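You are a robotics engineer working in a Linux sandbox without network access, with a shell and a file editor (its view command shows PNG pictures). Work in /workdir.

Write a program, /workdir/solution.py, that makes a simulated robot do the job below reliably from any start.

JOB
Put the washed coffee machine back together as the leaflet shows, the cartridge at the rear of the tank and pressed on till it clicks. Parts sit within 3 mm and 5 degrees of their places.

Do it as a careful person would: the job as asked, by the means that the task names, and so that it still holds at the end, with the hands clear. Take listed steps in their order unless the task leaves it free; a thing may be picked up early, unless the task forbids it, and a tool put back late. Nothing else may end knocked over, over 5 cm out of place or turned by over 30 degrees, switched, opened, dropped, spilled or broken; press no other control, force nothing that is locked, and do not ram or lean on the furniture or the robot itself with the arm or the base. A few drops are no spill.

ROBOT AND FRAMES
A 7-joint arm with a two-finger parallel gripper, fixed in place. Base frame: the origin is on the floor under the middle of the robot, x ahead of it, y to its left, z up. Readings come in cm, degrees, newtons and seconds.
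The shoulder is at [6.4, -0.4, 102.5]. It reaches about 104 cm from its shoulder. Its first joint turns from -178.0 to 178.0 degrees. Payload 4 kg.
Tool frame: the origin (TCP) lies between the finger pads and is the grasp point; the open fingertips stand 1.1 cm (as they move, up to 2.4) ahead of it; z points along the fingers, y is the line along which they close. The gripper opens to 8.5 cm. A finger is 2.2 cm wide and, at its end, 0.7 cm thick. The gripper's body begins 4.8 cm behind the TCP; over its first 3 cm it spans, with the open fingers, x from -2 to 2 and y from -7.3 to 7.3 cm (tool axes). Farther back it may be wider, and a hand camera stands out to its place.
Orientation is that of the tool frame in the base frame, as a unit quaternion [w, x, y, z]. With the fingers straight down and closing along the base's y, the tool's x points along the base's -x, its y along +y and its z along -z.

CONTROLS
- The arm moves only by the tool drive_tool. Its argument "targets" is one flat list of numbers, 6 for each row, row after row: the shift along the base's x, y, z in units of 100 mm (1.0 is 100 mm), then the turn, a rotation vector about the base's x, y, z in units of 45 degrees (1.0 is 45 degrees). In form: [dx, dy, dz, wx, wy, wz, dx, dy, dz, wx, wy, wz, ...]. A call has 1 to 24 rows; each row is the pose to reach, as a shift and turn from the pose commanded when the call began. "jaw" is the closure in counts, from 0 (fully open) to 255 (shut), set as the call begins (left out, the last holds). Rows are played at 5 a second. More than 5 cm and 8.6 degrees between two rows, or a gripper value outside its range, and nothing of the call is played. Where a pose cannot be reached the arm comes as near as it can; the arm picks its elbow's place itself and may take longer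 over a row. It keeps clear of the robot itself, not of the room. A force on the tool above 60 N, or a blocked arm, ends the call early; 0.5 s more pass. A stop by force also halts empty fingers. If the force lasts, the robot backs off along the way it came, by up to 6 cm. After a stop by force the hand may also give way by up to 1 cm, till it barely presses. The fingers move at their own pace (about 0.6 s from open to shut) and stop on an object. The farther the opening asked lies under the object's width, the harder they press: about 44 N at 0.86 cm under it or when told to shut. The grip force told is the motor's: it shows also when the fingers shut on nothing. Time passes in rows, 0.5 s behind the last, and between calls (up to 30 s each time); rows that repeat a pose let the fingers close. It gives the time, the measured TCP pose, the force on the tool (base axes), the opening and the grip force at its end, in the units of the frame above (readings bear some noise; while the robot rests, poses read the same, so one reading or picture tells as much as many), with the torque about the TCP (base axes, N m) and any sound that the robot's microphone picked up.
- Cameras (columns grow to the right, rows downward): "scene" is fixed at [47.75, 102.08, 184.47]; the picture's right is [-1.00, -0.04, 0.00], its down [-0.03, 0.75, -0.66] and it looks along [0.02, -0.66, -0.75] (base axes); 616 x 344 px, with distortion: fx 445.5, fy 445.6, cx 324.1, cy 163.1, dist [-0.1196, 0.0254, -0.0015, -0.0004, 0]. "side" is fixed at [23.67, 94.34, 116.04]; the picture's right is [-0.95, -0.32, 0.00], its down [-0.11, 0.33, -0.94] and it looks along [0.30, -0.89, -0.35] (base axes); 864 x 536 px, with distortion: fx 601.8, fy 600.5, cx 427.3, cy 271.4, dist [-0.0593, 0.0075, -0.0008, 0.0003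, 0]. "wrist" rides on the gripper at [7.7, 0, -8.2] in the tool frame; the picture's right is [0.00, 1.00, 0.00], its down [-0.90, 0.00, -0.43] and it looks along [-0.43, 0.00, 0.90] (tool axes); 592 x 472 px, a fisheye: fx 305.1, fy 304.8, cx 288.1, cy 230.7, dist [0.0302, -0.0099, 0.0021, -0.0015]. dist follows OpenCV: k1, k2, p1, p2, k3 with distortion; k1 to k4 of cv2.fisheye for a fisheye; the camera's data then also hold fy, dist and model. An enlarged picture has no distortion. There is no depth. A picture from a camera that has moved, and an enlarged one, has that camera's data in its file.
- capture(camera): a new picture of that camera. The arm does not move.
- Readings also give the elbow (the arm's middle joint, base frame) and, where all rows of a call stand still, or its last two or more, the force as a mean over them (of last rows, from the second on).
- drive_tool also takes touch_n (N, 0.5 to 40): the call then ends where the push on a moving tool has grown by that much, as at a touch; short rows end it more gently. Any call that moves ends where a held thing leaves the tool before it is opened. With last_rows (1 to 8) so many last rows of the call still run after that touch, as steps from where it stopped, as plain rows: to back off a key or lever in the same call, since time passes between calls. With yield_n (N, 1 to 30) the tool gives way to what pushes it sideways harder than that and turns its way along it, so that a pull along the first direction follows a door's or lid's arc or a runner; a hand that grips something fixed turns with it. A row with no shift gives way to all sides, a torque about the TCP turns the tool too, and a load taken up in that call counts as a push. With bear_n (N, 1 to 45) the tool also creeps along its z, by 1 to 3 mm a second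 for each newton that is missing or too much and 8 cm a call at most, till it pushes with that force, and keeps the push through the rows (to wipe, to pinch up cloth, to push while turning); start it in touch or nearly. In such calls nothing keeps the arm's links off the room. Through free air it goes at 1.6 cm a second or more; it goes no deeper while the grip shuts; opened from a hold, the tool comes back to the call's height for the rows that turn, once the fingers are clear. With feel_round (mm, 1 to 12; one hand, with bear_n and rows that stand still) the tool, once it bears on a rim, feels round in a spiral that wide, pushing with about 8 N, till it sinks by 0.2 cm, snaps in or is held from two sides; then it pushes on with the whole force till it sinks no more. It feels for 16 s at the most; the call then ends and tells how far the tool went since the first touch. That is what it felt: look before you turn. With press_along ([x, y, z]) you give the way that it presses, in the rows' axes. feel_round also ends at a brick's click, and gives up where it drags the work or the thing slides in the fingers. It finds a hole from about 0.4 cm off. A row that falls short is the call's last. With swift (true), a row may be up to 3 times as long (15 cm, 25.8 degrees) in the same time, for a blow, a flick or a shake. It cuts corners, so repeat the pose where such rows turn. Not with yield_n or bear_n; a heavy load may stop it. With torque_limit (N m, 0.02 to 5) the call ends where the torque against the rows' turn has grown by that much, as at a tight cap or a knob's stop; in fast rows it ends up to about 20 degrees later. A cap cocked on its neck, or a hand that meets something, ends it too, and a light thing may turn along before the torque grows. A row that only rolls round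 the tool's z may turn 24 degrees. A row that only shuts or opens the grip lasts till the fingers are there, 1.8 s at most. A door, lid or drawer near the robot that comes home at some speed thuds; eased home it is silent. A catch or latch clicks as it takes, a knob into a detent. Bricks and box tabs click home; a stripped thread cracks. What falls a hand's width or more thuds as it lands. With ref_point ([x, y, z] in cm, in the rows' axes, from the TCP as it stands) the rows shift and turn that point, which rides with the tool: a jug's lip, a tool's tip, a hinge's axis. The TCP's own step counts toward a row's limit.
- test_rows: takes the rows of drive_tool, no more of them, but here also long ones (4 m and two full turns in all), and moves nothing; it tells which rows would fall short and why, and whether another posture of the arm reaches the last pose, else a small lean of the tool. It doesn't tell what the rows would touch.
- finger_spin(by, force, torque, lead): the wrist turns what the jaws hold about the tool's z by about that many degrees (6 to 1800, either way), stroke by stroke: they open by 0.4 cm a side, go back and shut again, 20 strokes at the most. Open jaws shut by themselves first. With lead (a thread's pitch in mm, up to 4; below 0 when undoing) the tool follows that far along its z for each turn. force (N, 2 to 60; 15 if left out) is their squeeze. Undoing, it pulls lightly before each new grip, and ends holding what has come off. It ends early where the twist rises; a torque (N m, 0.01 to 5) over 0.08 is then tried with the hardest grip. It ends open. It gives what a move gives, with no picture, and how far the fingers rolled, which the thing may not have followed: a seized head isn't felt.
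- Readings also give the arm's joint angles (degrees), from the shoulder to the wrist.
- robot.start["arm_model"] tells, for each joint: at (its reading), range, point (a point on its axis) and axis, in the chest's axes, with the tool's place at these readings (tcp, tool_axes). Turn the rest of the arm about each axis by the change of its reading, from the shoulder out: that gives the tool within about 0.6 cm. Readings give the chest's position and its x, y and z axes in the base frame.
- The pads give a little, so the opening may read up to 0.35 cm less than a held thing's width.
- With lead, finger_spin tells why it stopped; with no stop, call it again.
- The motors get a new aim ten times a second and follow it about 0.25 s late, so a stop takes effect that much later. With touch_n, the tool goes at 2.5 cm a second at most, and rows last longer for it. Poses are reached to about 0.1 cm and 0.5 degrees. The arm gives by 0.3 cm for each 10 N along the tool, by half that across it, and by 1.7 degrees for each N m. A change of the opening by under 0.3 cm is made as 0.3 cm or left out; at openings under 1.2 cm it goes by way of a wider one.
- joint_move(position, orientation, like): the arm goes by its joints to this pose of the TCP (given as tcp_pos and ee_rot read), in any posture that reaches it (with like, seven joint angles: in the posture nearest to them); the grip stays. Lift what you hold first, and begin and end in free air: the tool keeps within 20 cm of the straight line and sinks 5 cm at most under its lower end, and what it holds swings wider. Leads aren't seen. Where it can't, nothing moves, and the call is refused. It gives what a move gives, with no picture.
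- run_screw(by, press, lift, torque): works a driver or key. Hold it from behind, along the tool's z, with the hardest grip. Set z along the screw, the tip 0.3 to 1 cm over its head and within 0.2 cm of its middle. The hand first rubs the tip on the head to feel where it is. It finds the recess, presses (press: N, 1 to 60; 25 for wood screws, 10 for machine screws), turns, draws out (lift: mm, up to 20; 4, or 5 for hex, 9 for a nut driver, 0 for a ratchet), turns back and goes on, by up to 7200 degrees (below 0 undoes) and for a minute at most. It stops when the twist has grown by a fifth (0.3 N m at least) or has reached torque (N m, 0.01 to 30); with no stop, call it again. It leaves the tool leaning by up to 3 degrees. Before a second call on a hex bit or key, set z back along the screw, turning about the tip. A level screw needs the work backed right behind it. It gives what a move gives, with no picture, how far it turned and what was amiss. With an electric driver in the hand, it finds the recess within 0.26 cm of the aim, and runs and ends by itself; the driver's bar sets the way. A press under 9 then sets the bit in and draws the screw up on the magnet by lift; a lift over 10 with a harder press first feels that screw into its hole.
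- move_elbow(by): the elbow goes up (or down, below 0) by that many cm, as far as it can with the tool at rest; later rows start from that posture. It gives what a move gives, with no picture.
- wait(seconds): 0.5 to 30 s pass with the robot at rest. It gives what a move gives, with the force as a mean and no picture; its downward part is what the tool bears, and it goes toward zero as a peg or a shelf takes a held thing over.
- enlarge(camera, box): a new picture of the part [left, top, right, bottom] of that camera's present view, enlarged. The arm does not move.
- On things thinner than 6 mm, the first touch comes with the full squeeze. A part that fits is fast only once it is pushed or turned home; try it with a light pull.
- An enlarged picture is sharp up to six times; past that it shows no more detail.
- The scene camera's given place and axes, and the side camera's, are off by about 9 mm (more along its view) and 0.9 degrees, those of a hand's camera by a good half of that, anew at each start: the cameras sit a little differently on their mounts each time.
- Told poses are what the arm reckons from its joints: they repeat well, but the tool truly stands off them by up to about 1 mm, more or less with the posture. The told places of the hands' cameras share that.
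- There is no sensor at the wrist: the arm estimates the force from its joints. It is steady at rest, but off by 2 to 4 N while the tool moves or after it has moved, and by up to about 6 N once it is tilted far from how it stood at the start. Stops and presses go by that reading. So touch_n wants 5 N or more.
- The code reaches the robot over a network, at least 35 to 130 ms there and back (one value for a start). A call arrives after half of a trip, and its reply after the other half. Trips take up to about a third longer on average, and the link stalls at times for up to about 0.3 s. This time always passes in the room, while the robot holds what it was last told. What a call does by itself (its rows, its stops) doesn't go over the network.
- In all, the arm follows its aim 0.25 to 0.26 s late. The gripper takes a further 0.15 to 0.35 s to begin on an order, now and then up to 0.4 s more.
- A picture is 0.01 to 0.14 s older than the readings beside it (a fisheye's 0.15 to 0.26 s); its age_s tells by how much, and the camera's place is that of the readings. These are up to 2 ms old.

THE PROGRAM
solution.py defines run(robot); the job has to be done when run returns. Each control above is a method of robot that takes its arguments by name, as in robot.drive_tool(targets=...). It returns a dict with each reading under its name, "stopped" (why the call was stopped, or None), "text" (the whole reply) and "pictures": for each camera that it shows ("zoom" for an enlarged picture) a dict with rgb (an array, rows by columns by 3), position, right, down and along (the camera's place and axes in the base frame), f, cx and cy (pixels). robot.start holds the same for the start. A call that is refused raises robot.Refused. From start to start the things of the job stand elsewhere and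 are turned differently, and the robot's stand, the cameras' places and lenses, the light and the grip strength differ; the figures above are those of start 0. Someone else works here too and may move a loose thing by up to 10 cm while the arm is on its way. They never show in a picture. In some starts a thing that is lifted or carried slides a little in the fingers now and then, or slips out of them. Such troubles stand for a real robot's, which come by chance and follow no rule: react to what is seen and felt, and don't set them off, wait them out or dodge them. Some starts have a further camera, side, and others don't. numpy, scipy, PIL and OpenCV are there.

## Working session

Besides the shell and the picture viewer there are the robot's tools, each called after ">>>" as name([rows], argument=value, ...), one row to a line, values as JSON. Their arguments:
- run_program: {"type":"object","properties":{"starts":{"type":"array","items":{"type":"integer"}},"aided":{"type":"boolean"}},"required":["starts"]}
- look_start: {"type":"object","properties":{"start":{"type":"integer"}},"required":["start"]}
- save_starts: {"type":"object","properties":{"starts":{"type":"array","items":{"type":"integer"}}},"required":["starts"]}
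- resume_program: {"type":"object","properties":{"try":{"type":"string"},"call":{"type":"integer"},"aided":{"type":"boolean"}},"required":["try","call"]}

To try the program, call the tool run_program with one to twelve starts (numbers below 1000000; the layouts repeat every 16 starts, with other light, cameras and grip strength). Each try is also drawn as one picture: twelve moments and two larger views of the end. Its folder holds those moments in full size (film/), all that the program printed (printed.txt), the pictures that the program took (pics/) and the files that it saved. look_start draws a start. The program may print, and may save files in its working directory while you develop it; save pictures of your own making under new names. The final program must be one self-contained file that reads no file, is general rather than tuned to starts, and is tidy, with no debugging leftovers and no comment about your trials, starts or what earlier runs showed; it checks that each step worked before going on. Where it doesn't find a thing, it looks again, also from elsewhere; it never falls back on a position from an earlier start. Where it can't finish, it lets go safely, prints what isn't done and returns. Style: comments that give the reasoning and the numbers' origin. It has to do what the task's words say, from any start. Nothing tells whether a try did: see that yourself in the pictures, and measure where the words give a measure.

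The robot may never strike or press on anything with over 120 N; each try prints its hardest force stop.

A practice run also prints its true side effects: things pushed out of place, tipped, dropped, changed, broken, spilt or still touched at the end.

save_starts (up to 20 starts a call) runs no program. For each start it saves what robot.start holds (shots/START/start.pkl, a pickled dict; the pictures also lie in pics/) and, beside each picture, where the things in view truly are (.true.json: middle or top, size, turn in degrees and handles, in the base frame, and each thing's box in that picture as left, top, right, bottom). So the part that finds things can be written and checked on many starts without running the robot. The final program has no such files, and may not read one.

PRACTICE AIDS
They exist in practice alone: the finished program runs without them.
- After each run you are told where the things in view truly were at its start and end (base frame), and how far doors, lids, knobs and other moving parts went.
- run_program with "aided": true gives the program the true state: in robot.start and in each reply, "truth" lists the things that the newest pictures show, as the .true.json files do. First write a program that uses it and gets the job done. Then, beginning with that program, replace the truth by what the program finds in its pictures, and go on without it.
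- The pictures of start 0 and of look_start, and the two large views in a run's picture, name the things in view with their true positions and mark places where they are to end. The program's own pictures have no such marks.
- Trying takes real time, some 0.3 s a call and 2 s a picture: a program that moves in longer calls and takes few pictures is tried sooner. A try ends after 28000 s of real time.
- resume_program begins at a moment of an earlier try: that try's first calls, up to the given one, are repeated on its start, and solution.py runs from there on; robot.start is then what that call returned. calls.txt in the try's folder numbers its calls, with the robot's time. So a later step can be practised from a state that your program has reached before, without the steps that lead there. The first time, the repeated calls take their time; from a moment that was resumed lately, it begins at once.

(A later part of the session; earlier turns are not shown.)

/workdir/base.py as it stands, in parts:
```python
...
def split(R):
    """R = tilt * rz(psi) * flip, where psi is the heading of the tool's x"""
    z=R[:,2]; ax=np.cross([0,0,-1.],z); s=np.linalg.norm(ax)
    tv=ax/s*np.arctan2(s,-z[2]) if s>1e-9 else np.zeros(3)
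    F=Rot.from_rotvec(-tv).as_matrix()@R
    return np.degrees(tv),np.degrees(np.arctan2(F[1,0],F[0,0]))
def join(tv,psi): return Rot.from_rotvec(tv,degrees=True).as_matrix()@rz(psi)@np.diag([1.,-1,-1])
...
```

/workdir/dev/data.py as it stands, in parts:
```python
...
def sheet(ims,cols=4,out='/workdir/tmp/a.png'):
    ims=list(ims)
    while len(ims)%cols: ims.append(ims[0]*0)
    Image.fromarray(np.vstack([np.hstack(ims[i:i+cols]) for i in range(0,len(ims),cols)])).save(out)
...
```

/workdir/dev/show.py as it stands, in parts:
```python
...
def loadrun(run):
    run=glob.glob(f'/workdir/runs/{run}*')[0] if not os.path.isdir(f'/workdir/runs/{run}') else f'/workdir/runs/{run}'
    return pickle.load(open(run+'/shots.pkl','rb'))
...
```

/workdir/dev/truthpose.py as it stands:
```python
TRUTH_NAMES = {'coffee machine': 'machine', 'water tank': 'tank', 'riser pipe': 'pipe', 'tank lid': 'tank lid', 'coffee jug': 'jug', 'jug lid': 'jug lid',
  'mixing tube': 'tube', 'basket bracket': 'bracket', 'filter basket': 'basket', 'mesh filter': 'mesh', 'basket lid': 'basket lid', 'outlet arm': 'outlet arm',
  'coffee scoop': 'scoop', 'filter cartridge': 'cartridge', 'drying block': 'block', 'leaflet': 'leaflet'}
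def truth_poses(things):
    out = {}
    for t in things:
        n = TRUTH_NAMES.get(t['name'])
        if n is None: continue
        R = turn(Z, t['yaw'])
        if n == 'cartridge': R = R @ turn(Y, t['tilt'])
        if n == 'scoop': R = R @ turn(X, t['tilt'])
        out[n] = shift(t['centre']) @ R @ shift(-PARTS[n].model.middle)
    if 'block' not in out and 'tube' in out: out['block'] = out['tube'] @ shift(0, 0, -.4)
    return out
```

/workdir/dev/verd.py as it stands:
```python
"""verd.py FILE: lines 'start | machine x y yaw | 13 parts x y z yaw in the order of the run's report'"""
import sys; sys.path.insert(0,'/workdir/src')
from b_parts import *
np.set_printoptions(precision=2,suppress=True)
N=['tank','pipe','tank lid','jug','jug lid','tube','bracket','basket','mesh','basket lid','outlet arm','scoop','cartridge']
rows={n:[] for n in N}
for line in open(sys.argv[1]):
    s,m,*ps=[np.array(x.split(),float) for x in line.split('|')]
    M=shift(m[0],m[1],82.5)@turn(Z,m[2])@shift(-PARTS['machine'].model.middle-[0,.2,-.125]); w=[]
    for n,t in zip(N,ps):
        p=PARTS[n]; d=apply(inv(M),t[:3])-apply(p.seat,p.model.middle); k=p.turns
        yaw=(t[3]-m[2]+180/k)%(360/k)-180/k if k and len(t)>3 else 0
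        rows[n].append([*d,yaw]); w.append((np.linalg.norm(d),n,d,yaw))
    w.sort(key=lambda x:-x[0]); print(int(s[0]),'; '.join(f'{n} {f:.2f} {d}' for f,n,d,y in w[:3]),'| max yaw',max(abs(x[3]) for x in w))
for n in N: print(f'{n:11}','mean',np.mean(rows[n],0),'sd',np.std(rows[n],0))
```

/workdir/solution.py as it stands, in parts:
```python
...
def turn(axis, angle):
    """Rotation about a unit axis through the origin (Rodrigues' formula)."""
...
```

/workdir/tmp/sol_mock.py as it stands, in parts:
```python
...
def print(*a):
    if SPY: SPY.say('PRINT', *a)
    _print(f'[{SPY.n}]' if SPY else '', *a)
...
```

>>> run_program(starts=[2029,2030,2032,2033,2034,2035,2036,2037,2038,2039])

```text
start 2029: the program ran to its end; ended at 1083 s after 560 calls; force stops 0; side effects: none; picture: runs/039_start2029/film.png
truly, at the start (base frame, cm): coffee machine middle [67.3, 0.5, 82.5], turned -91.0 degrees; water tank middle [66.3, 19.4, 79.0], turned -74.0 degrees; riser pipe middle [49.3, 29.8, 80.2], turned -82.0 degrees; tank lid middle [53.2, 3.8, 75.2], turned 150.0 degrees; coffee jug middle [79.6, -21.8, 78.0], turned 171.0 degrees; jug lid middle [76.7, -43.4, 75.1], turned 121.0 degrees; mixing tube middle [50.3, 22.9, 78.6], turned -82.0 degrees; basket bracket middle [52.4, -11.7, 75.4], turned -92.0 degrees; filter basket middle [52.9, -26.2, 77.0], turned -81.0 degrees; mesh filter middle [64.2, -22.4, 76.3], turned -95.0 degrees; basket lid middle [62.0, -42.0, 75.8], turned -143.0 degrees; outlet arm middle [78.1, 26.6, 75.2], turned 111.0 degrees; coffee scoop middle [79.3, 7.8, 74.9], turned -45.0 degrees; filter cartridge middle [60.4, 46.3, 75.3], turned -41.0 degrees; drying block middle [50.3, 22.9, 75.6], turned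 -82.0 degrees
truly, at the end (base frame, cm): coffee machine middle [67.3, 0.5, 82.5], turned -91.0 degrees; water tank middle [67.4, 8.9, 90.0], turned -91.0 degrees; riser pipe middle [67.4, 8.9, 91.2], turned 179.0 degrees; tank lid middle [67.4, 8.9, 95.6], turned 89.0 degrees; coffee jug middle [67.3, -6.5, 80.6], turned -91.0 degrees; jug lid middle [67.2, -4.5, 85.0], turned -148.0 degrees; mixing tube middle [67.2, -4.5, 82.8], turned 89.0 degrees; basket bracket middle [67.3, -2.1, 89.3], turned -91.0 degrees; filter basket middle [67.2, -4.4, 90.2], turned -73.0 degrees; mesh filter middle [67.2, -4.6, 90.0], turned 85.0 degrees; basket lid middle [67.2, -4.5, 94.5], turned -69.0 degrees; outlet arm middle [67.3, 2.2, 97.0], turned -91.0 degrees; coffee scoop middle [62.0, 2.7, 81.3], turned -91.0 degrees; filter cartridge middle [70.6, 8.9, 89.8], turned 170.0 degrees
truly, parts that move: microwave start button slides from 0 (shut) to 2 (open) mm: -0 at the start, -0 to -0 on the way, -0 at the end
The bracket doesn't sit well and is set right.
The coffee machine is together again.

start 2030: the program ran to its end; ended at 993 s after 543 calls; force stops 0; side effects: none; picture: runs/039_start2030/film.png
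truly, at the start (base frame, cm): coffee machine middle [68.9, -3.2, 82.5], turned -88.0 degrees; water tank middle [71.7, 20.4, 79.0], turned 69.0 degrees; riser pipe middle [60.5, 30.1, 80.2], turned -93.0 degrees; tank lid middle [56.7, 43.1, 75.2], turned 159.0 degrees; coffee jug middle [77.4, -27.0, 78.0], turned 20.0 degrees; jug lid middle [79.6, -43.3, 75.1], turned -172.0 degrees; mixing tube middle [60.1, 23.1, 78.6], turned -93.0 degrees; basket bracket middle [52.6, -10.9, 75.4], turned -76.0 degrees; filter basket middle [50.3, -37.6, 77.0], turned -121.0 degrees; mesh filter middle [62.3, -24.7, 76.3], turned -82.0 degrees; basket lid middle [63.5, -45.7, 75.8], turned 175.0 degrees; outlet arm middle [80.1, 5.1, 75.2], turned -93.0 degrees; coffee scoop middle [47.8, 7.1, 74.9], turned 28.0 degrees; filter cartridge middle [48.5, 19.6, 75.3], turned -24.0 degrees
truly, at the end (base frame, cm): coffee machine middle [68.9, -3.2, 82.5], turned -88.0 degrees; water tank middle [68.6, 5.3, 90.0], turned -88.0 degrees; riser pipe middle [68.6, 5.3, 91.2], turned 170.0 degrees; tank lid middle [68.7, 5.3, 95.6], turned 92.0 degrees; coffee jug middle [69.1, -10.1, 80.6], turned -88.0 degrees; jug lid middle [69.1, -8.1, 85.0], turned -93.0 degrees; mixing tube middle [69.0, -8.1, 82.8], turned 78.0 degrees; basket bracket middle [69.0, -5.7, 89.3], turned -88.0 degrees; filter basket middle [69.0, -8.0, 90.2], turned -87.0 degrees; mesh filter middle [69.0, -8.2, 90.0], turned -41.0 degrees; basket lid middle [69.1, -8.1, 94.5], turned -139.0 degrees; outlet arm middle [68.9, -1.4, 97.0], turned -88.0 degrees; coffee scoop middle [63.7, -1.1, 81.2], turned -88.0 degrees; filter cartridge middle [71.9, 5.4, 89.8], turned 157.0 degrees
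truly, parts that move: microwave start button slides from 0 (shut) to 2 (open) mm: -0 at the start, -0 to -0 on the way, -0 at the end
Trying again: the bracket has slipped out of the fingers.
Trying again: the scoop has slipped out of the fingers.
The coffee machine is together again.

start 2032: the program ran to its end; ended at 1007 s after 521 calls; force stops 0; side effects: none; picture: runs/039_start2032/film.png
truly, at the start (base frame, cm): coffee machine middle [64.1, 0.5, 82.5], turned -98.0 degrees; water tank middle [76.9, 21.0, 79.0], turned -115.0 degrees; riser pipe middle [48.5, 34.5, 80.2], turned -90.0 degrees; tank lid middle [66.4, 38.0, 75.2], turned -22.0 degrees; coffee jug middle [72.1, -21.5, 78.0], turned -87.0 degrees; jug lid middle [70.2, -44.0, 75.1], turned -160.0 degrees; mixing tube middle [48.5, 27.5, 78.6], turned -90.0 degrees; basket bracket middle [44.3, -12.1, 75.4], turned 141.0 degrees; filter basket middle [46.5, -34.7, 77.0], turned 117.0 degrees; mesh filter middle [60.3, -22.6, 76.3], turned 79.0 degrees; basket lid middle [59.0, -33.5, 75.8], turned -90.0 degrees; outlet arm middle [48.2, 7.6, 75.2], turned 88.0 degrees; coffee scoop middle [53.7, 46.4, 74.9], turned -43.0 degrees; filter cartridge middle [57.3, 23.6, 75.3], turned 75.0 degrees; drying block middle [48.5, 27.5, 75.6], turned -90.0 degrees
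truly, at the end (base frame, cm): coffee machine middle [64.1, 0.5, 82.5], turned -98.0 degrees; water tank middle [65.3, 8.9, 90.0], turned -98.0 degrees; riser pipe middle [65.4, 9.0, 91.2], turned -99.0 degrees; tank lid middle [65.3, 8.9, 95.6], turned -98.0 degrees; coffee jug middle [63.1, -6.3, 80.6], turned -99.0 degrees; jug lid middle [63.4, -4.4, 85.0], turned -106.0 degrees; mixing tube middle [63.4, -4.4, 82.8], turned -98.0 degrees; basket bracket middle [63.7, -2.0, 89.3], turned -98.0 degrees; filter basket middle [63.4, -4.3, 90.2], turned -144.0 degrees; mesh filter middle [63.4, -4.3, 90.0], turned -92.0 degrees; basket lid middle [63.4, -4.3, 94.5], turned 20.0 degrees; outlet arm middle [64.4, 2.4, 97.0], turned -99.0 degrees; coffee scoop middle [59.3, 3.4, 81.2], turned -99.0 degrees; filter cartridge middle [68.5, 8.4, 89.8], turned 179.0 degrees
truly, parts that move: microwave start button slides from 0 (shut) to 2 (open) mm: -0 at the start, -0 to -0 on the way, -0 at the end
Trying again: the tank lid is not where it was.
The coffee machine is together again.

start 2033: the program ran to its end; ended at 1131 s after 579 calls; force stops 0; side effects: none; picture: runs/039_start2033/film.png
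truly, at the start (base frame, cm): coffee machine middle [68.8, 2.3, 82.5], turned -96.0 degrees; water tank middle [67.3, 22.6, 79.0], turned -90.0 degrees; riser pipe middle [53.5, 34.5, 80.2], turned -90.0 degrees; tank lid middle [81.0, 28.3, 75.2], turned 31.0 degrees; coffee jug middle [74.2, -25.2, 78.0], turned -87.0 degrees; jug lid middle [74.7, -41.6, 75.1], turned -76.0 degrees; mixing tube middle [53.5, 27.5, 78.6], turned -90.0 degrees; basket bracket middle [50.4, -11.5, 75.4], turned 165.0 degrees; filter basket middle [50.9, -25.0, 77.0], turned -78.0 degrees; mesh filter middle [63.7, -18.9, 76.3], turned -89.0 degrees; basket lid middle [55.7, -39.3, 75.8], turned 5.0 degrees; outlet arm middle [53.9, 4.6, 75.2], turned 107.0 degrees; coffee scoop middle [57.6, 35.6, 74.9], turned 17.0 degrees; filter cartridge middle [62.8, 41.8, 75.3], turned 93.0 degrees
truly, at the end (base frame, cm): coffee machine middle [68.7, 2.3, 82.5], turned -96.0 degrees; water tank middle [69.6, 10.8, 90.0], turned -96.0 degrees; riser pipe middle [69.6, 10.8, 91.2], turned -126.0 degrees; tank lid middle [69.7, 10.8, 95.6], turned -96.0 degrees; coffee jug middle [68.0, -4.6, 80.6], turned -96.0 degrees; jug lid middle [68.1, -2.6, 85.0], turned 20.0 degrees; mixing tube middle [68.1, -2.6, 82.8], turned -80.0 degrees; basket bracket middle [68.5, -0.3, 89.3], turned -96.0 degrees; filter basket middle [68.2, -2.5, 90.2], turned -96.0 degrees; mesh filter middle [68.2, -2.6, 90.0], turned 84.0 degrees; basket lid middle [68.2, -2.5, 94.5], turned 132.0 degrees; outlet arm middle [68.9, 4.2, 97.0], turned -96.0 degrees; coffee scoop middle [63.9, 5.1, 81.2], turned -97.0 degrees; filter cartridge middle [72.8, 10.5, 89.8], turned 140.0 degrees
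truly, parts that move: microwave start button slides from 0 (shut) to 2 (open) mm: -0 at the start, -0 to -0 on the way, -0 at the end
The coffee machine is together again.

start 2034: the program ran to its end; ended at 1006 s after 558 calls; force stops 0; side effects: none; picture: runs/039_start2034/film.png
truly, at the start (base frame, cm): coffee machine middle [55.3, 1.0, 82.5], turned -75.0 degrees; water tank middle [75.4, 14.0, 79.0], turned -128.0 degrees; riser pipe middle [46.8, 35.6, 80.2], turned -102.0 degrees; tank lid middle [70.0, 25.4, 75.2], turned -94.0 degrees; coffee jug middle [60.9, -26.1, 78.0], turned -105.0 degrees; jug lid middle [63.7, -40.4, 75.1], turned -98.0 degrees; mixing tube middle [45.4, 28.8, 78.6], turned -102.0 degrees; basket bracket middle [38.0, -12.1, 75.4], turned -90.0 degrees; filter basket middle [35.9, -26.7, 77.0], turned 63.0 degrees; mesh filter middle [48.2, -21.9, 76.3], turned -85.0 degrees; basket lid middle [45.7, -44.0, 75.8], turned 172.0 degrees; outlet arm middle [37.3, 4.9, 75.2], turned 130.0 degrees; coffee scoop middle [33.7, 38.7, 74.9], turned 60.0 degrees; filter cartridge middle [52.8, 51.3, 75.3], turned -121.0 degrees; drying block middle [45.4, 28.8, 75.6], turned -102.0 degrees
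truly, at the end (base frame, cm): coffee machine middle [55.3, 1.0, 82.5], turned -75.0 degrees; water tank middle [53.1, 9.2, 90.0], turned -76.0 degrees; riser pipe middle [53.1, 9.2, 91.2], turned 105.0 degrees; tank lid middle [53.2, 9.2, 95.6], turned -75.0 degrees; coffee jug middle [57.0, -5.7, 80.6], turned -76.0 degrees; jug lid middle [56.6, -3.8, 85.0], turned 48.0 degrees; mixing tube middle [56.6, -3.8, 82.8], turned 89.0 degrees; basket bracket middle [56.0, -1.5, 89.3], turned -75.0 degrees; filter basket middle [56.6, -3.7, 90.2], turned 148.0 degrees; mesh filter middle [56.5, -3.7, 90.0], turned 102.0 degrees; basket lid middle [56.6, -3.7, 94.5], turned -50.0 degrees; outlet arm middle [54.9, 2.7, 97.0], turned -75.0 degrees; coffee scoop middle [49.7, 1.9, 81.2], turned -77.0 degrees; filter cartridge middle [56.2, 10.0, 89.8], turned 5.0 degrees
truly, parts that move: microwave start button slides from 0 (shut) to 2 (open) mm: -0 at the start, -0 to -0 on the way, -0 at the end
Trying again: the bracket has slipped out of the fingers.
The basket lid doesn't sit well and is set right.
The coffee machine is together again.

start 2035: the program ran to its end; ended at 1012 s after 554 calls; force stops 0; side effects: none; picture: runs/039_start2035/film.png
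truly, at the start (base frame, cm): coffee machine middle [69.2, 29.6, 82.5], turned -41.0 degrees; water tank middle [58.2, 47.9, 79.0], turned -60.0 degrees; riser pipe middle [29.5, 34.4, 80.2], turned -49.0 degrees; tank lid middle [47.3, 55.0, 75.2], turned -109.0 degrees; coffee jug middle [86.3, 11.6, 78.0], turned -52.0 degrees; jug lid middle [98.2, 5.9, 75.1], turned 136.0 degrees; mixing tube middle [34.2, 29.2, 78.6], turned -49.0 degrees; basket bracket middle [60.1, 4.7, 75.4], turned -45.0 degrees; filter basket middle [71.7, -7.2, 77.0], turned -40.0 degrees; mesh filter middle [67.1, 11.3, 76.3], turned -46.0 degrees; basket lid middle [88.8, -10.7, 75.8], turned -68.0 degrees; outlet arm middle [52.6, 21.8, 75.2], turned -41.0 degrees; coffee scoop middle [47.2, 11.9, 74.9], turned -31.0 degrees; filter cartridge middle [46.2, 39.3, 75.3], turned 59.0 degrees; drying block middle [34.2, 29.2, 75.6], turned -49.0 degrees
truly, at the end (base frame, cm): coffee machine middle [69.2, 29.6, 82.5], turned -41.0 degrees; water tank middle [62.8, 35.2, 90.0], turned -41.0 degrees; riser pipe middle [62.7, 35.2, 91.2], turned 18.0 degrees; tank lid middle [62.7, 35.2, 95.6], turned -41.0 degrees; coffee jug middle [74.5, 25.1, 80.6], turned -41.0 degrees; jug lid middle [73.0, 26.4, 85.0], turned -162.0 degrees; mixing tube middle [73.0, 26.4, 82.8], turned -36.0 degrees; basket bracket middle [71.2, 27.9, 89.3], turned -41.0 degrees; filter basket middle [73.0, 26.4, 90.2], turned -5.0 degrees; mesh filter middle [72.9, 26.3, 90.0], turned 43.0 degrees; basket lid middle [73.0, 26.4, 94.5], turned -17.0 degrees; outlet arm middle [67.9, 30.8, 97.0], turned -41.0 degrees; coffee scoop middle [64.2, 27.1, 81.2], turned -41.0 degrees; filter cartridge middle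 [64.8, 37.6, 89.8], turned -136.0 degrees
truly, parts that move: microwave start button slides from 0 (shut) to 2 (open) mm: -0 at the start, -0 to -0 on the way, -0 at the end
Trying again: the pipe has slipped out of the fingers.
Trying again: the jug lid is not where it was.
The coffee machine is together again.

start 2036: the program ran to its end; ended at 1074 s after 583 calls; force stops 0; side effects: none; picture: runs/039_start2036/film.png
truly, at the start (base frame, cm): coffee machine middle [68.0, 15.0, 82.5], turned -95.0 degrees; water tank middle [66.5, 40.1, 79.0], turned -86.0 degrees; riser pipe middle [47.0, 47.5, 80.2], turned -95.0 degrees; tank lid middle [67.2, 52.2, 75.2], turned -22.0 degrees; coffee jug middle [71.0, -6.5, 78.0], turned -90.0 degrees; jug lid middle [72.2, -24.0, 75.1], turned 141.0 degrees; mixing tube middle [46.4, 40.5, 78.6], turned -95.0 degrees; basket bracket middle [48.0, 1.4, 75.4], turned -88.0 degrees; filter basket middle [46.2, -16.9, 77.0], turned -128.0 degrees; mesh filter middle [58.5, -6.0, 76.3], turned -103.0 degrees; basket lid middle [59.5, -18.1, 75.8], turned -81.0 degrees; outlet arm middle [50.1, 18.6, 75.2], turned -62.0 degrees; coffee scoop middle [51.0, 46.5, 75.0], turned -11.0 degrees; filter cartridge middle [49.6, 62.5, 75.3], turned 122.0 degrees; drying block middle [46.4, 40.5, 75.6], turned -95.0 degrees
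truly, at the end (base frame, cm): coffee machine middle [68.0, 15.0, 82.5], turned -95.0 degrees; water tank middle [68.7, 23.5, 90.0], turned -95.0 degrees; riser pipe middle [68.7, 23.5, 91.2], turned -125.0 degrees; tank lid middle [68.7, 23.5, 95.6], turned -95.0 degrees; coffee jug middle [67.4, 8.1, 80.6], turned -95.0 degrees; jug lid middle [67.5, 10.1, 85.0], turned -53.0 degrees; mixing tube middle [67.6, 10.0, 82.8], turned -80.0 degrees; basket bracket middle [67.8, 12.5, 89.3], turned -95.0 degrees; filter basket middle [67.6, 10.1, 90.2], turned -86.0 degrees; mesh filter middle [67.5, 10.1, 90.0], turned 58.0 degrees; basket lid middle [67.5, 10.1, 94.5], turned 19.0 degrees; outlet arm middle [68.1, 16.9, 97.0], turned -95.0 degrees; coffee scoop middle [63.0, 17.7, 81.2], turned -96.0 degrees; filter cartridge middle [71.9, 23.2, 89.8], turned -146.0 degrees
truly, parts that move: microwave start button slides from 0 (shut) to 2 (open) mm: -0 at the start, -0 to -0 on the way, -0 at the end
Trying again: the scoop has slipped out of the fingers.
The coffee machine is together again.

start 2037: the program ran to its end; ended at 938 s after 505 calls; force stops 0; side effects: none; picture: runs/039_start2037/film.png
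truly, at the start (base frame, cm): coffee machine middle [54.5, 1.5, 82.5], turned -90.0 degrees; water tank middle [61.8, 20.2, 79.0], turned 82.0 degrees; riser pipe middle [36.3, 34.7, 80.2], turned -93.0 degrees; tank lid middle [68.9, 32.3, 75.2], turned 2.0 degrees; coffee jug middle [62.4, -20.2, 78.0], turned -93.0 degrees; jug lid middle [62.5, -33.7, 75.1], turned -101.0 degrees; mixing tube middle [36.0, 27.7, 78.6], turned -93.0 degrees; basket bracket middle [41.3, -12.5, 75.4], turned -87.0 degrees; filter basket middle [37.2, -38.5, 77.0], turned 11.0 degrees; mesh filter middle [67.1, -47.3, 76.3], turned -128.0 degrees; basket lid middle [49.9, -28.6, 75.8], turned -77.0 degrees; outlet arm middle [37.9, 6.5, 75.2], turned -15.0 degrees; coffee scoop middle [66.6, 3.0, 74.9], turned 23.0 degrees; filter cartridge middle [46.9, 23.0, 75.3], turned 79.0 degrees; drying block middle [36.0, 27.7, 75.6], turned -93.0 degrees
truly, at the end (base frame, cm): coffee machine middle [54.5, 1.5, 82.5], turned -90.0 degrees; water tank middle [54.5, 9.9, 90.0], turned -90.0 degrees; riser pipe middle [54.5, 10.0, 91.2], turned -97.0 degrees; tank lid middle [54.5, 9.9, 95.6], turned -90.0 degrees; coffee jug middle [54.6, -5.4, 80.6], turned -90.0 degrees; jug lid middle [54.5, -3.5, 85.0], turned -26.0 degrees; mixing tube middle [54.5, -3.5, 82.8], turned -90.0 degrees; basket bracket middle [54.5, -1.1, 89.3], turned -90.0 degrees; filter basket middle [54.5, -3.4, 90.2], turned 104.0 degrees; mesh filter middle [54.6, -3.5, 90.0], turned -5.0 degrees; basket lid middle [54.6, -3.4, 94.5], turned 44.0 degrees; outlet arm middle [54.6, 3.4, 97.0], turned -90.0 degrees; coffee scoop middle [49.3, 3.7, 81.2], turned -94.0 degrees; filter cartridge middle [57.7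, 10.0, 89.8], turned -172.0 degrees
truly, parts that move: microwave start button slides from 0 (shut) to 2 (open) mm: -0 at the start, -0 to -0 on the way, -0 at the end
The coffee machine is together again.

start 2038: the program ran to its end; ended at 948 s after 491 calls; force stops 0; side effects: none; picture: runs/039_start2038/film.png
truly, at the start (base frame, cm): coffee machine middle [67.3, 10.4, 82.5], turned 92.0 degrees; water tank middle [83.9, 12.6, 79.0], turned -13.0 degrees; riser pipe middle [49.9, 41.8, 80.2], turned -96.0 degrees; tank lid middle [86.4, 30.0, 75.2], turned -83.0 degrees; coffee jug middle [75.8, -11.3, 78.0], turned -78.0 degrees; jug lid middle [67.5, -42.5, 75.1], turned -105.0 degrees; mixing tube middle [49.2, 34.8, 78.6], turned -96.0 degrees; basket bracket middle [54.0, -11.6, 75.4], turned -92.0 degrees; filter basket middle [49.6, -31.3, 77.0], turned 144.0 degrees; mesh filter middle [64.2, -9.7, 76.3], turned 85.0 degrees; basket lid middle [67.5, -25.7, 75.8], turned 170.0 degrees; outlet arm middle [51.5, 10.4, 75.2], turned -134.0 degrees; coffee scoop middle [54.0, 20.8, 74.9], turned -62.0 degrees; filter cartridge middle [64.7, 35.7, 75.3], turned 75.0 degrees; drying block middle [49.2, 34.8, 75.6], turned -96.0 degrees
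truly, at the end (base frame, cm): coffee machine middle [67.3, 10.4, 82.5], turned 92.0 degrees; water tank middle [67.5, 1.9, 90.0], turned 92.0 degrees; riser pipe middle [67.5, 1.9, 91.2], turned -178.0 degrees; tank lid middle [67.6, 1.9, 95.6], turned -88.0 degrees; coffee jug middle [67.1, 17.4, 80.6], turned 92.0 degrees; jug lid middle [67.2, 15.5, 85.0], turned 35.0 degrees; mixing tube middle [67.2, 15.5, 82.8], turned -73.0 degrees; basket bracket middle [67.2, 13.0, 89.3], turned 92.0 degrees; filter basket middle [67.1, 15.3, 90.2], turned 175.0 degrees; mesh filter middle [67.2, 15.3, 90.0], turned 151.0 degrees; basket lid middle [67.1, 15.3, 94.5], turned -100.0 degrees; outlet arm middle [67.4, 8.6, 97.0], turned 91.0 degrees; coffee scoop middle [72.6, 8.4, 81.2], turned 92.0 degrees; filter cartridge middle [64.4, 1.8, 89.8], turned -156.0 degrees
truly, parts that move: microwave start button slides from 0 (shut) to 2 (open) mm: -0 at the start, -0 to -0 on the way, -0 at the end
The coffee machine is together again.

start 2039: the program ran to its end; ended at 969 s after 513 calls; force stops 0; side effects: none; picture: runs/039_start2039/film.png
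truly, at the start (base frame, cm): coffee machine middle [50.3, 38.7, 82.5], turned -34.0 degrees; water tank middle [40.1, 59.4, 79.0], turned -155.0 degrees; riser pipe middle [15.1, 52.1, 80.2], turned -46.0 degrees; tank lid middle [27.6, 74.7, 75.2], turned 67.0 degrees; coffee jug middle [75.7, 29.1, 78.0], turned -43.0 degrees; jug lid middle [87.2, 16.7, 75.1], turned 92.0 degrees; mixing tube middle [20.0, 47.0, 78.6], turned -46.0 degrees; basket bracket middle [47.7, 16.2, 75.4], turned -49.0 degrees; filter basket middle [57.8, 2.3, 77.0], turned 85.0 degrees; mesh filter middle [64.9, 22.6, 76.3], turned 127.0 degrees; basket lid middle [74.7, 7.5, 75.8], turned -110.0 degrees; outlet arm middle [31.0, 27.3, 75.2], turned 137.0 degrees; coffee scoop middle [33.8, 31.9, 74.9], turned -133.0 degrees; filter cartridge middle [21.9, 58.7, 75.3], turned -112.0 degrees
truly, at the end (base frame, cm): coffee machine middle [50.3, 38.8, 82.5], turned -34.0 degrees; water tank middle [43.3, 43.5, 90.0], turned -34.0 degrees; riser pipe middle [43.2, 43.5, 91.2], turned 146.0 degrees; tank lid middle [43.2, 43.5, 95.6], turned -34.0 degrees; coffee jug middle [56.2, 34.9, 80.6], turned -26.0 degrees; jug lid middle [54.5, 35.9, 85.0], turned 159.0 degrees; mixing tube middle [54.5, 35.9, 82.8], turned 130.0 degrees; basket bracket middle [52.5, 37.3, 89.3], turned -34.0 degrees; filter basket middle [54.4, 36.0, 90.2], turned -57.0 degrees; mesh filter middle [54.5, 36.0, 90.0], turned -169.0 degrees; basket lid middle [54.4, 36.0, 94.5], turned -11.0 degrees; outlet arm middle [48.8, 39.8, 97.0], turned -34.0 degrees; coffee scoop middle [45.6, 35.7, 81.2], turned -36.0 degrees; filter cartridge middle [45.1, 46.2, 89.8], turned -149.0 degrees
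truly, parts that move: microwave start button slides from 0 (shut) to 2 (open) mm: -0 at the start, -0 to -0 on the way, -0 at the end
Not done: jug.
```

```bash
cd /workdir; cat > tmp/v039.txt <<'E'
2029|67.3 0.5 -91|67.4 8.9 90.0 -91|67.4 8.9 91.2|67.4 8.9 95.6 89|67.3 -6.5 80.6 -91|67.2 -4.5 85.0|67.2 -4.5 82.8|67.3 -2.1 89.3 -91|67.2 -4.4 90.2|67.2 -4.6 90.0|67.2 -4.5 94.5|67.3 2.2 97.0 -91|62.0 2.7 81.3 -91|70.6 8.9 89.8
2030|68.9 -3.2 -88|68.6 5.3 90.0 -88|68.6 5.3 91.2|68.7 5.3 95.6 92|69.1 -10.1 80.6 -88|69.1 -8.1 85.0|69.0 -8.1 82.8|69.0 -5.7 89.3 -88|69.0 -8.0 90.2|69.0 -8.2 90.0|69.1 -8.1 94.5|68.9 -1.4 97.0 -88|63.7 -1.1 81.2 -88|71.9 5.4 89.8
2032|64.1 0.5 -98|65.3 8.9 90.0 -98|65.4 9.0 91.2|65.3 8.9 95.6 -98|63.1 -6.3 80.6 -99|63.4 -4.4 85.0|63.4 -4.4 82.8|63.7 -2.0 89.3 -98|63.4 -4.3 90.2|63.4 -4.3 90.0|63.4 -4.3 94.5|64.4 2.4 97.0 -99|59.3 3.4 81.2 -99|68.5 8.4 89.8
2033|68.7 2.3 -96|69.6 10.8 90.0 -96|69.6 10.8 91.2|69.7 10.8 95.6 -96|68.0 -4.6 80.6 -96|68.1 -2.6 85.0|68.1 -2.6 82.8|68.5 -0.3 89.3 -96|68.2 -2.5 90.2|68.2 -2.6 90.0|68.2 -2.5 94.5|68.9 4.2 97.0 -96|63.9 5.1 81.2 -97|72.8 10.5 89.8
2034|55.3 1.0 -75|53.1 9.2 90.0 -76|53.1 9.2 91.2|53.2 9.2 95.6 -75|57.0 -5.7 80.6 -76|56.6 -3.8 85.0|56.6 -3.8 82.8|56.0 -1.5 89.3 -75|56.6 -3.7 90.2|56.5 -3.7 90.0|56.6 -3.7 94.5|54.9 2.7 97.0 -75|49.7 1.9 81.2 -77|56.2 10.0 89.8
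2035|69.2 29.6 -41|62.8 35.2 90.0 -41|62.7 35.2 91.2|62.7 35.2 95.6 -41|74.5 25.1 80.6 -41|73.0 26.4 85.0|73.0 26.4 82.8|71.2 27.9 89.3 -41|73.0 26.4 90.2|72.9 26.3 90.0|73.0 26.4 94.5|67.9 30.8 97.0 -41|64.2 27.1 81.2 -41|64.8 37.6 89.8
2036|68.0 15.0 -95|68.7 23.5 90.0 -95|68.7 23.5 91.2|68.7 23.5 95.6 -95|67.4 8.1 80.6 -95|67.5 10.1 85.0|67.6 10.0 82.8|67.8 12.5 89.3 -95|67.6 10.1 90.2|67.5 10.1 90.0|67.5 10.1 94.5|68.1 16.9 97.0 -95|63.0 17.7 81.2 -96|71.9 23.2 89.8
2037|54.5 1.5 -90|54.5 9.9 90.0 -90|54.5 10.0 91.2|54.5 9.9 95.6 -90|54.6 -5.4 80.6 -90|54.5 -3.5 85.0|54.5 -3.5 82.8|54.5 -1.1 89.3 -90|54.5 -3.4 90.2|54.6 -3.5 90.0|54.6 -3.4 94.5|54.6 3.4 97.0 -90|49.3 3.7 81.2 -94|57.7 10.0 89.8
2038|67.3 10.4 92|67.5 1.9 90.0 92|67.5 1.9 91.2|67.6 1.9 95.6 -88|67.1 17.4 80.6 92|67.2 15.5 85.0|67.2 15.5 82.8|67.2 13.0 89.3 92|67.1 15.3 90.2|67.2 15.3 90.0|67.1 15.3 94.5|67.4 8.6 97.0 91|72.6 8.4 81.2 92|64.4 1.8 89.8
2039|50.3 38.8 -34|43.3 43.5 90.0 -34|43.2 43.5 91.2|43.2 43.5 95.6 -34|56.2 34.9 80.6 -26|54.5 35.9 85.0|54.5 35.9 82.8|52.5 37.3 89.3 -34|54.4 36.0 90.2|54.5 36.0 90.0|54.4 36.0 94.5|48.8 39.8 97.0 -34|45.6 35.7 81.2 -36|45.1 46.2 89.8
E
cd dev; python3 verd.py ../tmp/v039.txt; cd ..
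ls runs/039_start2039; wc -l runs/039_start2039/calls.txt
```

```text
2029 jug 0.21 [ 0.16  0.12 -0.03]; scoop 0.17 [ 0.09 -0.14 -0.  ]; tank lid 0.13 [ 0.1  -0.05 -0.07] | max yaw 0.0
2030 basket 0.22 [-0.2  -0.07 -0.07]; scoop 0.15 [-0.08  0.08 -0.1 ]; cartridge 0.14 [0.01 0.1  0.1 ] | max yaw 0
2032 outlet arm 0.20 [-0.17  0.03 -0.1 ]; basket 0.17 [-0.15 -0.03 -0.07]; mesh 0.15 [-0.15 -0.03 -0.03] | max yaw 1.0
2033 outlet arm 0.19 [-0.16  0.   -0.1 ]; basket 0.19 [-0.17  0.   -0.07]; scoop 0.19 [-0.08  0.13 -0.1 ] | max yaw 1.0
2034 mesh 0.16 [-0.15 -0.06 -0.03]; scoop 0.16 [-0.12  0.02 -0.1 ]; basket 0.15 [-0.12  0.04 -0.07] | max yaw 2.0
2035 jug 0.15 [ 0.12  0.08 -0.03]; cartridge 0.13 [-0.07 -0.05  0.1 ]; scoop 0.12 [ 0.07  0.03 -0.1 ] | max yaw 0.0
2036 outlet arm 0.19 [-0.15 -0.07 -0.1 ]; bracket 0.13 [-0.09  0.02 -0.09]; scoop 0.11 [-0.05 -0.02 -0.1 ] | max yaw 1.0
2037 outlet arm 0.21 [-0.15  0.1  -0.1 ]; jug 0.12 [ 0.07  0.1  -0.03]; tank lid 0.12 [ 0.1   0.   -0.07] | max yaw 4.0
2038 jug 0.18 [ 0.17 -0.04 -0.03]; jug lid 0.13 [ 0.1  -0.08  0.  ]; tube 0.13 [ 0.1  -0.08 -0.  ] | max yaw 1.0
2039 jug 0.25 [ 0.24  0.07 -0.03]; jug lid 0.12 [ 0.1  -0.06  0.  ]; tube 0.12 [ 0.1  -0.06 -0.  ] | max yaw 8.0
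tank        mean [ 0.02  0.    0.   -0.1 ] sd [0.05 0.04 0.   0.3 ]
pipe        mean [-0.02 -0.    0.    0.  ] sd [0.05 0.06 0.   0.  ]
tank lid    mean [ 0.01  0.01 -0.07  0.  ] sd [0.06 0.06 0.   0.  ]
jug         mean [ 0.11  0.02 -0.03  0.6 ] sd [0.06 0.07 0.   2.5 ]
jug lid     mean [-0.01 -0.02  0.    0.  ] sd [0.06 0.05 0.   0.  ]
tube        mean [-0.01 -0.02 -0.    0.  ] sd [0.06 0.05 0.   0.  ]
bracket     mean [-0.01  0.02 -0.09  0.  ] sd [0.05 0.03 0.   0.  ]
basket      mean [-0.11  0.   -0.07  0.  ] sd [0.05 0.04 0.   0.  ]
mesh        mean [-0.04 -0.02 -0.03  0.  ] sd [0.08 0.05 0.   0.  ]
basket lid  mean [-0.04  0.01 -0.03  0.  ] sd [0.05 0.05 0.   0.  ]
outlet arm  mean [-0.08  0.02 -0.1  -0.2 ] sd [0.07 0.05 0.   0.4 ]
scoop       mean [-0.01  0.01 -0.09 -1.1 ] sd [0.07 0.07 0.03 1.22]
cartridge   mean [0.01 0.01 0.1  0.  ] sd [0.05 0.04 0.   0.  ]
calls.txt
film
film.png
pics
printed.txt
solution.py
512 runs/039_start2039/calls.txt
```

View /workdir/runs/039_start2039/film.png

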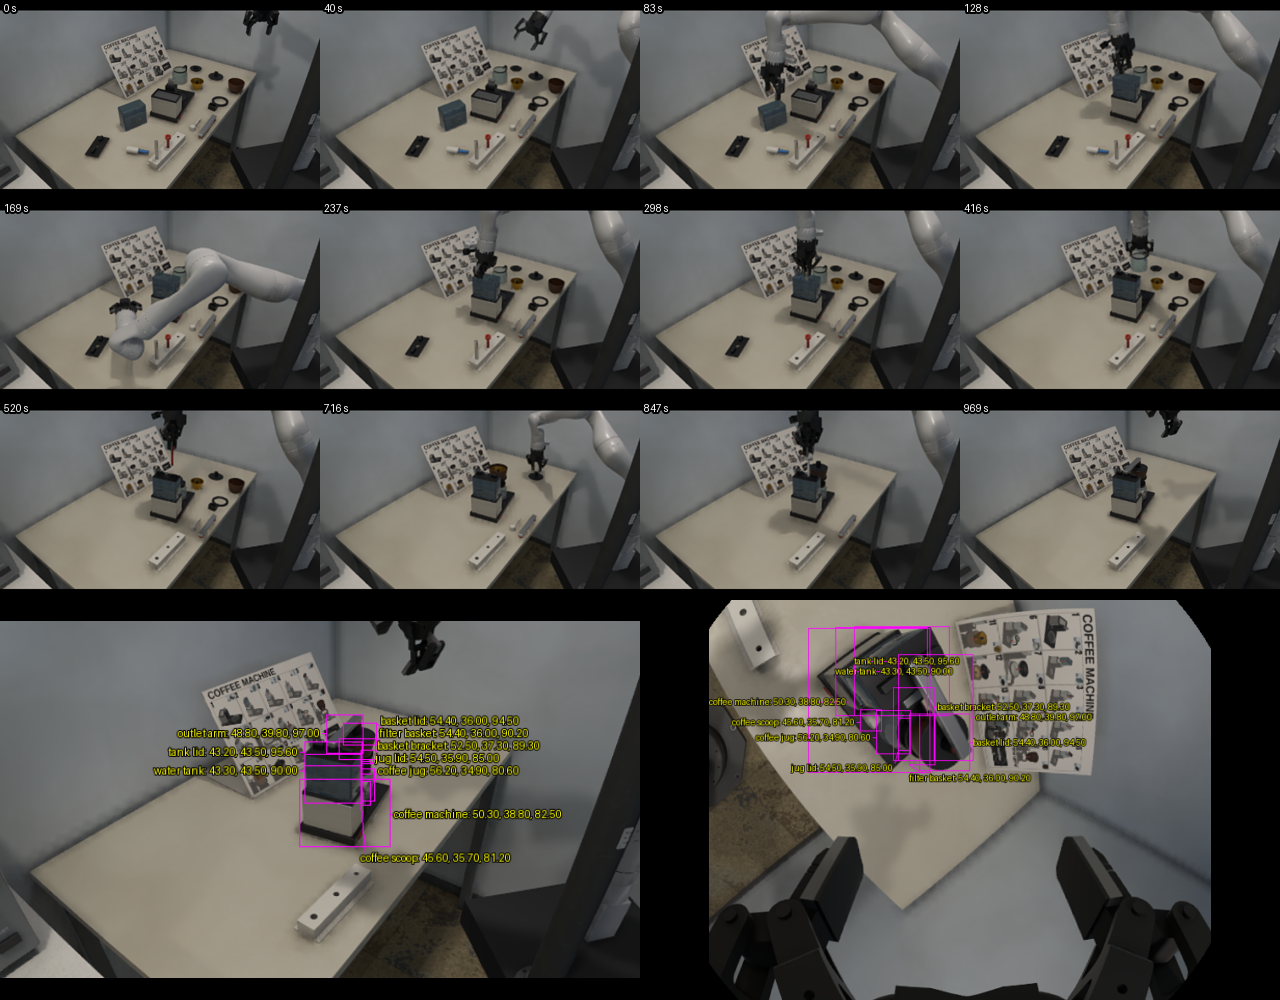

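```bash
cd /workdir; sed -n 195,330p runs/039_start2039/calls.txt | cut -c1-150 | awk '{printf "%s | ", $0; if (NR%3==0) print ""}' | cut -c1-330 | head -50; ls runs/039_start2039/pics | head -5; ls runs/039_start2039/pics | wc -l
```

```text
195 372.5 s drive_tool | 196 374.4 s joint_move | 197 374.5 s enlarge | 
198 374.7 s enlarge | 199 375.6 s drive_tool | 200 375.7 s enlarge | 
201 377.1 s drive_tool | 202 380.9 s drive_tool | 203 383.3 s drive_tool | 
204 385.3 s drive_tool | 205 387.1 s drive_tool | 206 387.2 s enlarge | 
207 389.7 s drive_tool | 208 393.4 s joint_move | 209 395.9 s drive_tool | 
210 396.0 s enlarge | 211 396.2 s enlarge | 212 398.4 s drive_tool | 
213 398.4 s enlarge | 214 401.5 s drive_tool | 215 401.6 s enlarge | 
216 404.3 s drive_tool | 217 406.3 s drive_tool | 218 407.7 s drive_tool | 
219 407.8 s enlarge | 220 410.4 s drive_tool | 221 412.8 s drive_tool | 
222 415.7 s joint_move | 223 417.8 s drive_tool | 224 420.1 s joint_move | 
225 421.7 s joint_move | 226 421.8 s enlarge | 227 422.0 s enlarge | 
228 422.9 s drive_tool | 229 423.0 s enlarge | 230 424.4 s drive_tool | 
231 426.8 s drive_tool | 232 429.2 s drive_tool | 233 432.0 s drive_tool | 
234 433.8 s drive_tool | 235 433.9 s enlarge | 236 435.9 s drive_tool | 
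237 437.1 s drive_tool | 238 441.3 s joint_move | 239 443.5 s drive_tool | 
240 443.6 s enlarge | 241 443.8 s enlarge | 242 447.9 s drive_tool | 
243 448.0 s enlarge | 244 451.1 s drive_tool | 245 451.2 s enlarge | 
246 453.9 s drive_tool | 247 456.1 s drive_tool | 248 457.5 s drive_tool | 
249 457.6 s enlarge | 250 458.9 s drive_tool | 251 461.8 s joint_move | 
252 463.1 s drive_tool | 253 465.0 s joint_move | 254 466.1 s drive_tool | 
255 468.4 s joint_move | 256 468.5 s enlarge | 257 468.8 s enlarge | 
258 470.4 s drive_tool | 259 470.5 s enlarge | 260 471.9 s drive_tool | 
261 474.1 s drive_tool | 262 476.5 s drive_tool | 263 478.5 s drive_tool | 
264 480.3 s drive_tool | 265 480.4 s enlarge | 266 484.0 s drive_tool | 
267 487.1 s joint_move | 268 489.1 s drive_tool | 269 489.2 s enlarge | 
270 489.4 s enlarge | 271 489.7 s enlarge | 272 495.5 s drive_tool | 
273 495.6 s enlarge | 274 498.7 s drive_tool | 275 498.8 s enlarge | 
276 501.7 s drive_tool | 277 503.7 s drive_tool | 278 506.2 s drive_tool | 
279 506.3 s enlarge | 280 512.8 s drive_tool | 281 515.0 s drive_tool | 
282 520.2 s joint_move | 283 525.0 s joint_move | 284 525.1 s enlarge | 
285 525.5 s enlarge | 286 531.2 s drive_tool | 287 531.4 s enlarge | 
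288 532.9 s drive_tool | 289 538.3 s drive_tool | 290 540.3 s drive_tool | 
291 542.7 s drive_tool | 292 544.7 s drive_tool | 293 546.5 s drive_tool | 
294 546.6 s enlarge | 295 549.2 s drive_tool | 296 551.8 s joint_move | 
297 553.8 s drive_tool | 298 553.9 s enlarge | 299 554.1 s enlarge | 
300 554.4 s enlarge | 301 559.5 s drive_tool | 302 559.6 s enlarge | 
303 562.7 s drive_tool | 304 562.8 s enlarge | 305 565.5 s drive_tool | 
306 567.5 s drive_tool | 307 568.9 s drive_tool | 308 569.1 s enlarge | 
309 572.7 s drive_tool | 310 574.7 s drive_tool | 311 576.3 s joint_move | 
312 577.7 s drive_tool | 313 579.4 s joint_move | 314 579.5 s enlarge | 
315 579.8 s enlarge | 316 582.4 s drive_tool | 317 582.5 s enlarge | 
318 584.1 s drive_tool | 319 587.9 s drive_tool | 320 590.3 s drive_tool | 
321 593.1 s drive_tool | 322 594.9 s drive_tool | 323 595.0 s enlarge | 
324 596.9 s drive_tool | 325 606.1 s joint_move | 326 608.1 s drive_tool | 
327 608.2 s enlarge | 328 608.4 s enlarge | 329 611.4 s drive_tool | 
330 611.5 s enlarge | 
000_scene.json
000_scene.png
000_side.json
000_side.png
000_wrist.json
334
```

```bash
cd /workdir; ./dv
```

```text
2793 lines
```

>>> run_program(starts=[2039,2027], aided=true)

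```text
start 2039: the program ran to its end; ended at 977 s after 518 calls; force stops 0; side effects: none; picture: runs/040_start2039/film.png
truly, at the start (base frame, cm): coffee machine middle [50.3, 38.7, 82.5], turned -34.0 degrees; water tank middle [40.1, 59.4, 79.0], turned -155.0 degrees; riser pipe middle [15.1, 52.1, 80.2], turned -46.0 degrees; tank lid middle [27.6, 74.7, 75.2], turned 67.0 degrees; coffee jug middle [75.7, 29.1, 78.0], turned -43.0 degrees; jug lid middle [87.2, 16.7, 75.1], turned 92.0 degrees; mixing tube middle [20.0, 47.0, 78.6], turned -46.0 degrees; basket bracket middle [47.7, 16.2, 75.4], turned -49.0 degrees; filter basket middle [57.8, 2.3, 77.0], turned 85.0 degrees; mesh filter middle [64.9, 22.6, 76.3], turned 127.0 degrees; basket lid middle [74.7, 7.5, 75.8], turned -110.0 degrees; outlet arm middle [31.0, 27.3, 75.2], turned 137.0 degrees; coffee scoop middle [33.8, 31.9, 74.9], turned -133.0 degrees; filter cartridge middle [21.9, 58.7, 75.3], turned -112.0 degrees
truly, at the end (base frame, cm): coffee machine middle [50.3, 38.8, 82.5], turned -34.0 degrees; water tank middle [43.3, 43.6, 90.0], turned -34.0 degrees; riser pipe middle [43.3, 43.6, 91.2], turned 152.0 degrees; tank lid middle [43.3, 43.6, 95.6], turned -35.0 degrees; coffee jug middle [56.0, 34.9, 80.6], turned -34.0 degrees; jug lid middle [54.4, 36.0, 85.0], turned 175.0 degrees; mixing tube middle [54.4, 36.0, 82.8], turned 131.0 degrees; basket bracket middle [52.5, 37.3, 89.3], turned -34.0 degrees; filter basket middle [54.4, 36.0, 90.2], turned -53.0 degrees; mesh filter middle [54.4, 36.0, 90.0], turned -164.0 degrees; basket lid middle [54.4, 36.0, 94.5], turned -9.0 degrees; outlet arm middle [48.9, 39.8, 97.0], turned -34.0 degrees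; coffee scoop middle [45.6, 35.7, 81.3], turned -34.0 degrees; filter cartridge middle [45.1, 46.3, 89.8], turned -89.0 degrees
truly, parts that move: microwave start button slides from 0 (shut) to 2 (open) mm: -0 at the start, -0 to -0 on the way, -0 at the end
[516] The coffee machine is together again.
[518] OFF: 
[518] calls 518 time 976.4 cpu 87

start 2027: the program ran to its end; ended at 1059 s after 531 calls; force stops 0; side effects: none; picture: runs/040_start2027/film.png
truly, at the start (base frame, cm): coffee machine middle [55.3, 41.6, 82.5], turned -49.0 degrees; water tank middle [39.2, 52.9, 79.0], turned 149.0 degrees; riser pipe middle [18.0, 51.6, 80.2], turned -40.0 degrees; tank lid middle [35.5, 70.0, 75.2], turned -26.0 degrees; coffee jug middle [77.2, 29.6, 78.0], turned -69.0 degrees; jug lid middle [84.6, 13.1, 75.1], turned 99.0 degrees; mixing tube middle [23.3, 47.1, 78.6], turned -40.0 degrees; basket bracket middle [47.3, 18.2, 75.4], turned -47.0 degrees; filter basket middle [59.3, 4.7, 77.0], turned -75.0 degrees; mesh filter middle [63.8, 20.8, 76.3], turned -63.0 degrees; basket lid middle [73.8, -4.2, 75.8], turned -175.0 degrees; outlet arm middle [36.6, 30.7, 75.2], turned -171.0 degrees; coffee scoop middle [6.9, 58.1, 74.9], turned 58.0 degrees; filter cartridge middle [15.4, 66.5, 75.3], turned -176.0 degrees
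truly, at the end (base frame, cm): coffee machine middle [55.3, 41.6, 82.5], turned -49.0 degrees; water tank middle [49.8, 48.1, 90.0], turned -49.0 degrees; riser pipe middle [49.8, 48.1, 91.2], turned -127.0 degrees; tank lid middle [49.8, 48.2, 95.6], turned -49.0 degrees; coffee jug middle [59.7, 36.2, 80.7], turned -50.0 degrees; jug lid middle [58.7, 37.7, 85.1], turned 36.0 degrees; mixing tube middle [58.7, 37.8, 82.9], turned 175.0 degrees; basket bracket middle [57.0, 39.6, 89.3], turned -49.0 degrees; filter basket middle [58.5, 37.8, 90.2], turned 151.0 degrees; mesh filter middle [58.4, 37.7, 90.0], turned 89.0 degrees; basket lid middle [58.5, 37.7, 94.5], turned -69.0 degrees; outlet arm middle [54.2, 42.9, 97.0], turned -50.0 degrees; coffee scoop middle [49.9, 39.9, 81.2], turned -48.0 degrees; filter cartridge middle [52.2, 50.2, 89.8], turned -136.0 degrees
truly, parts that move: microwave start button slides from 0 (shut) to 2 (open) mm: -0 at the start, -0 to -0 on the way, -0 at the end
[412] Trying again: the scoop is not where it was.
[529] Not done: basket lid.
[531] OFF: jug [ 0.13 -0.22  0.07] yaw -1 tilt 1; mesh [-0.02 -0.22 -0.03] yaw 0 tilt 1
[531] calls 531 time 1058.5 cpu 96
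```

```bash
cd /workdir; cp tmp/sol_039.py solution.py; cd dev; cat > t_jugtrace.py <<'E'
from show import *
import sys
np.set_printoptions(suppress=True,precision=2,linewidth=200)
for run in sys.argv[1:]:
    d=loadrun(run); last=None; what=''
    for s in d['shots']:
        if s['kind']=='state': what=s['what']+' '+' '.join(s['args'])
        t=s['things'].get('coffee jug'); m=s['things'].get('coffee machine')
        if not t or 'coffee jug' not in s['fresh'] or s['bases'].get('jug')!='machine': continue
        rel=turn(Z,-m['yaw'])[:3,:3]@(np.array(t['centre'])-m['centre']); cur=np.r_[rel,t['yaw']-m['yaw'],t.get('tilt',0)]
        if last is None or np.abs(cur-last)[:3].max()>0.025 or abs(cur[3]-last[3])>0.6: print(run,s['n'],what,s['held'],cur); last=cur
E
python3 t_jugtrace.py 040_start2039 040_start2027
```

```text
040_start2039 239 put jug None [ 6.85  0.04 -1.9   0.    0.  ]
040_start2039 269 put jug lid None [ 6.91 -0.05 -1.9   0.    0.  ]
040_start2027 217 put jug None [ 6.96 -0.22 -1.8  -1.    1.  ]
```

```bash
cd /workdir/dev; cat > t_jugpics.py <<'E'
from data import *
import json,glob,sys
fs=sorted(glob.glob('/workdir/runs/039_start2039/pics/*zoom*.png')); print(len(fs),fs[:3])
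ims=[]
for n in sys.argv[1:]:
    f=[f for f in fs if int(os.path.basename(f).split('_')[0])==int(n)]
    if not f: print('no',n); continue
    im=cv2.resize(cv2.imread(f[0])[...,::-1].copy(),(400,400)); im=(255*(im/255.)**0.6).astype(np.uint8); cv2.putText(im,n,(5,20),0,.6,(255,255,0),2); ims.append(im)
sheet(ims,4)
E
ls ../runs/039_start2039/pics | grep png | sed -n 50,120p | tr '\n' ' '
```

```text
175_zoom.png 177_zoom.png 185_zoom.png 189_zoom.png 190_zoom.png 193_zoom.png 195_zoom.png 199_zoom.png 204_zoom.png 206_zoom.png 212_zoom.png 217_zoom.png 218_zoom.png 219_zoom.png 221_zoom.png 223_zoom.png 227_zoom.png 231_zoom.png 232_zoom.png 234_zoom.png 240_zoom.png 245_zoom.png 246_zoom.png 248_zoom.png 250_zoom.png 254_zoom.png 262_zoom.png 263_zoom.png 265_zoom.png 271_zoom.png 277_zoom.png 278_zoom.png 280_zoom.png 282_zoom.png 286_zoom.png 294_zoom.png 295_zoom.png 297_zoom.png 303_zoom.png 307_zoom.png 308_zoom.png 309_zoom.png 312_zoom.png 314_zoom.png 318_zoom.png 324_zoom.png 325_zoom.png 327_zoom.png 334_zoom.png 339_zoom.png 340_zoom.png 341_zoom.png 343_zoom.png 345_zoom.png 349_zoom.png 356_zoom.png 357_zoom.png 359_zoom.png 365_zoom.png 369_zoom.png 370_zoom.png 373_zoom.png 375_zoom.png 379_zoom.png 387_zoom.png 388_zoom.png 391_zoom.png 397_zoom.png 402_zoom.png 403_zoom.png 404_zoom.png 
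```

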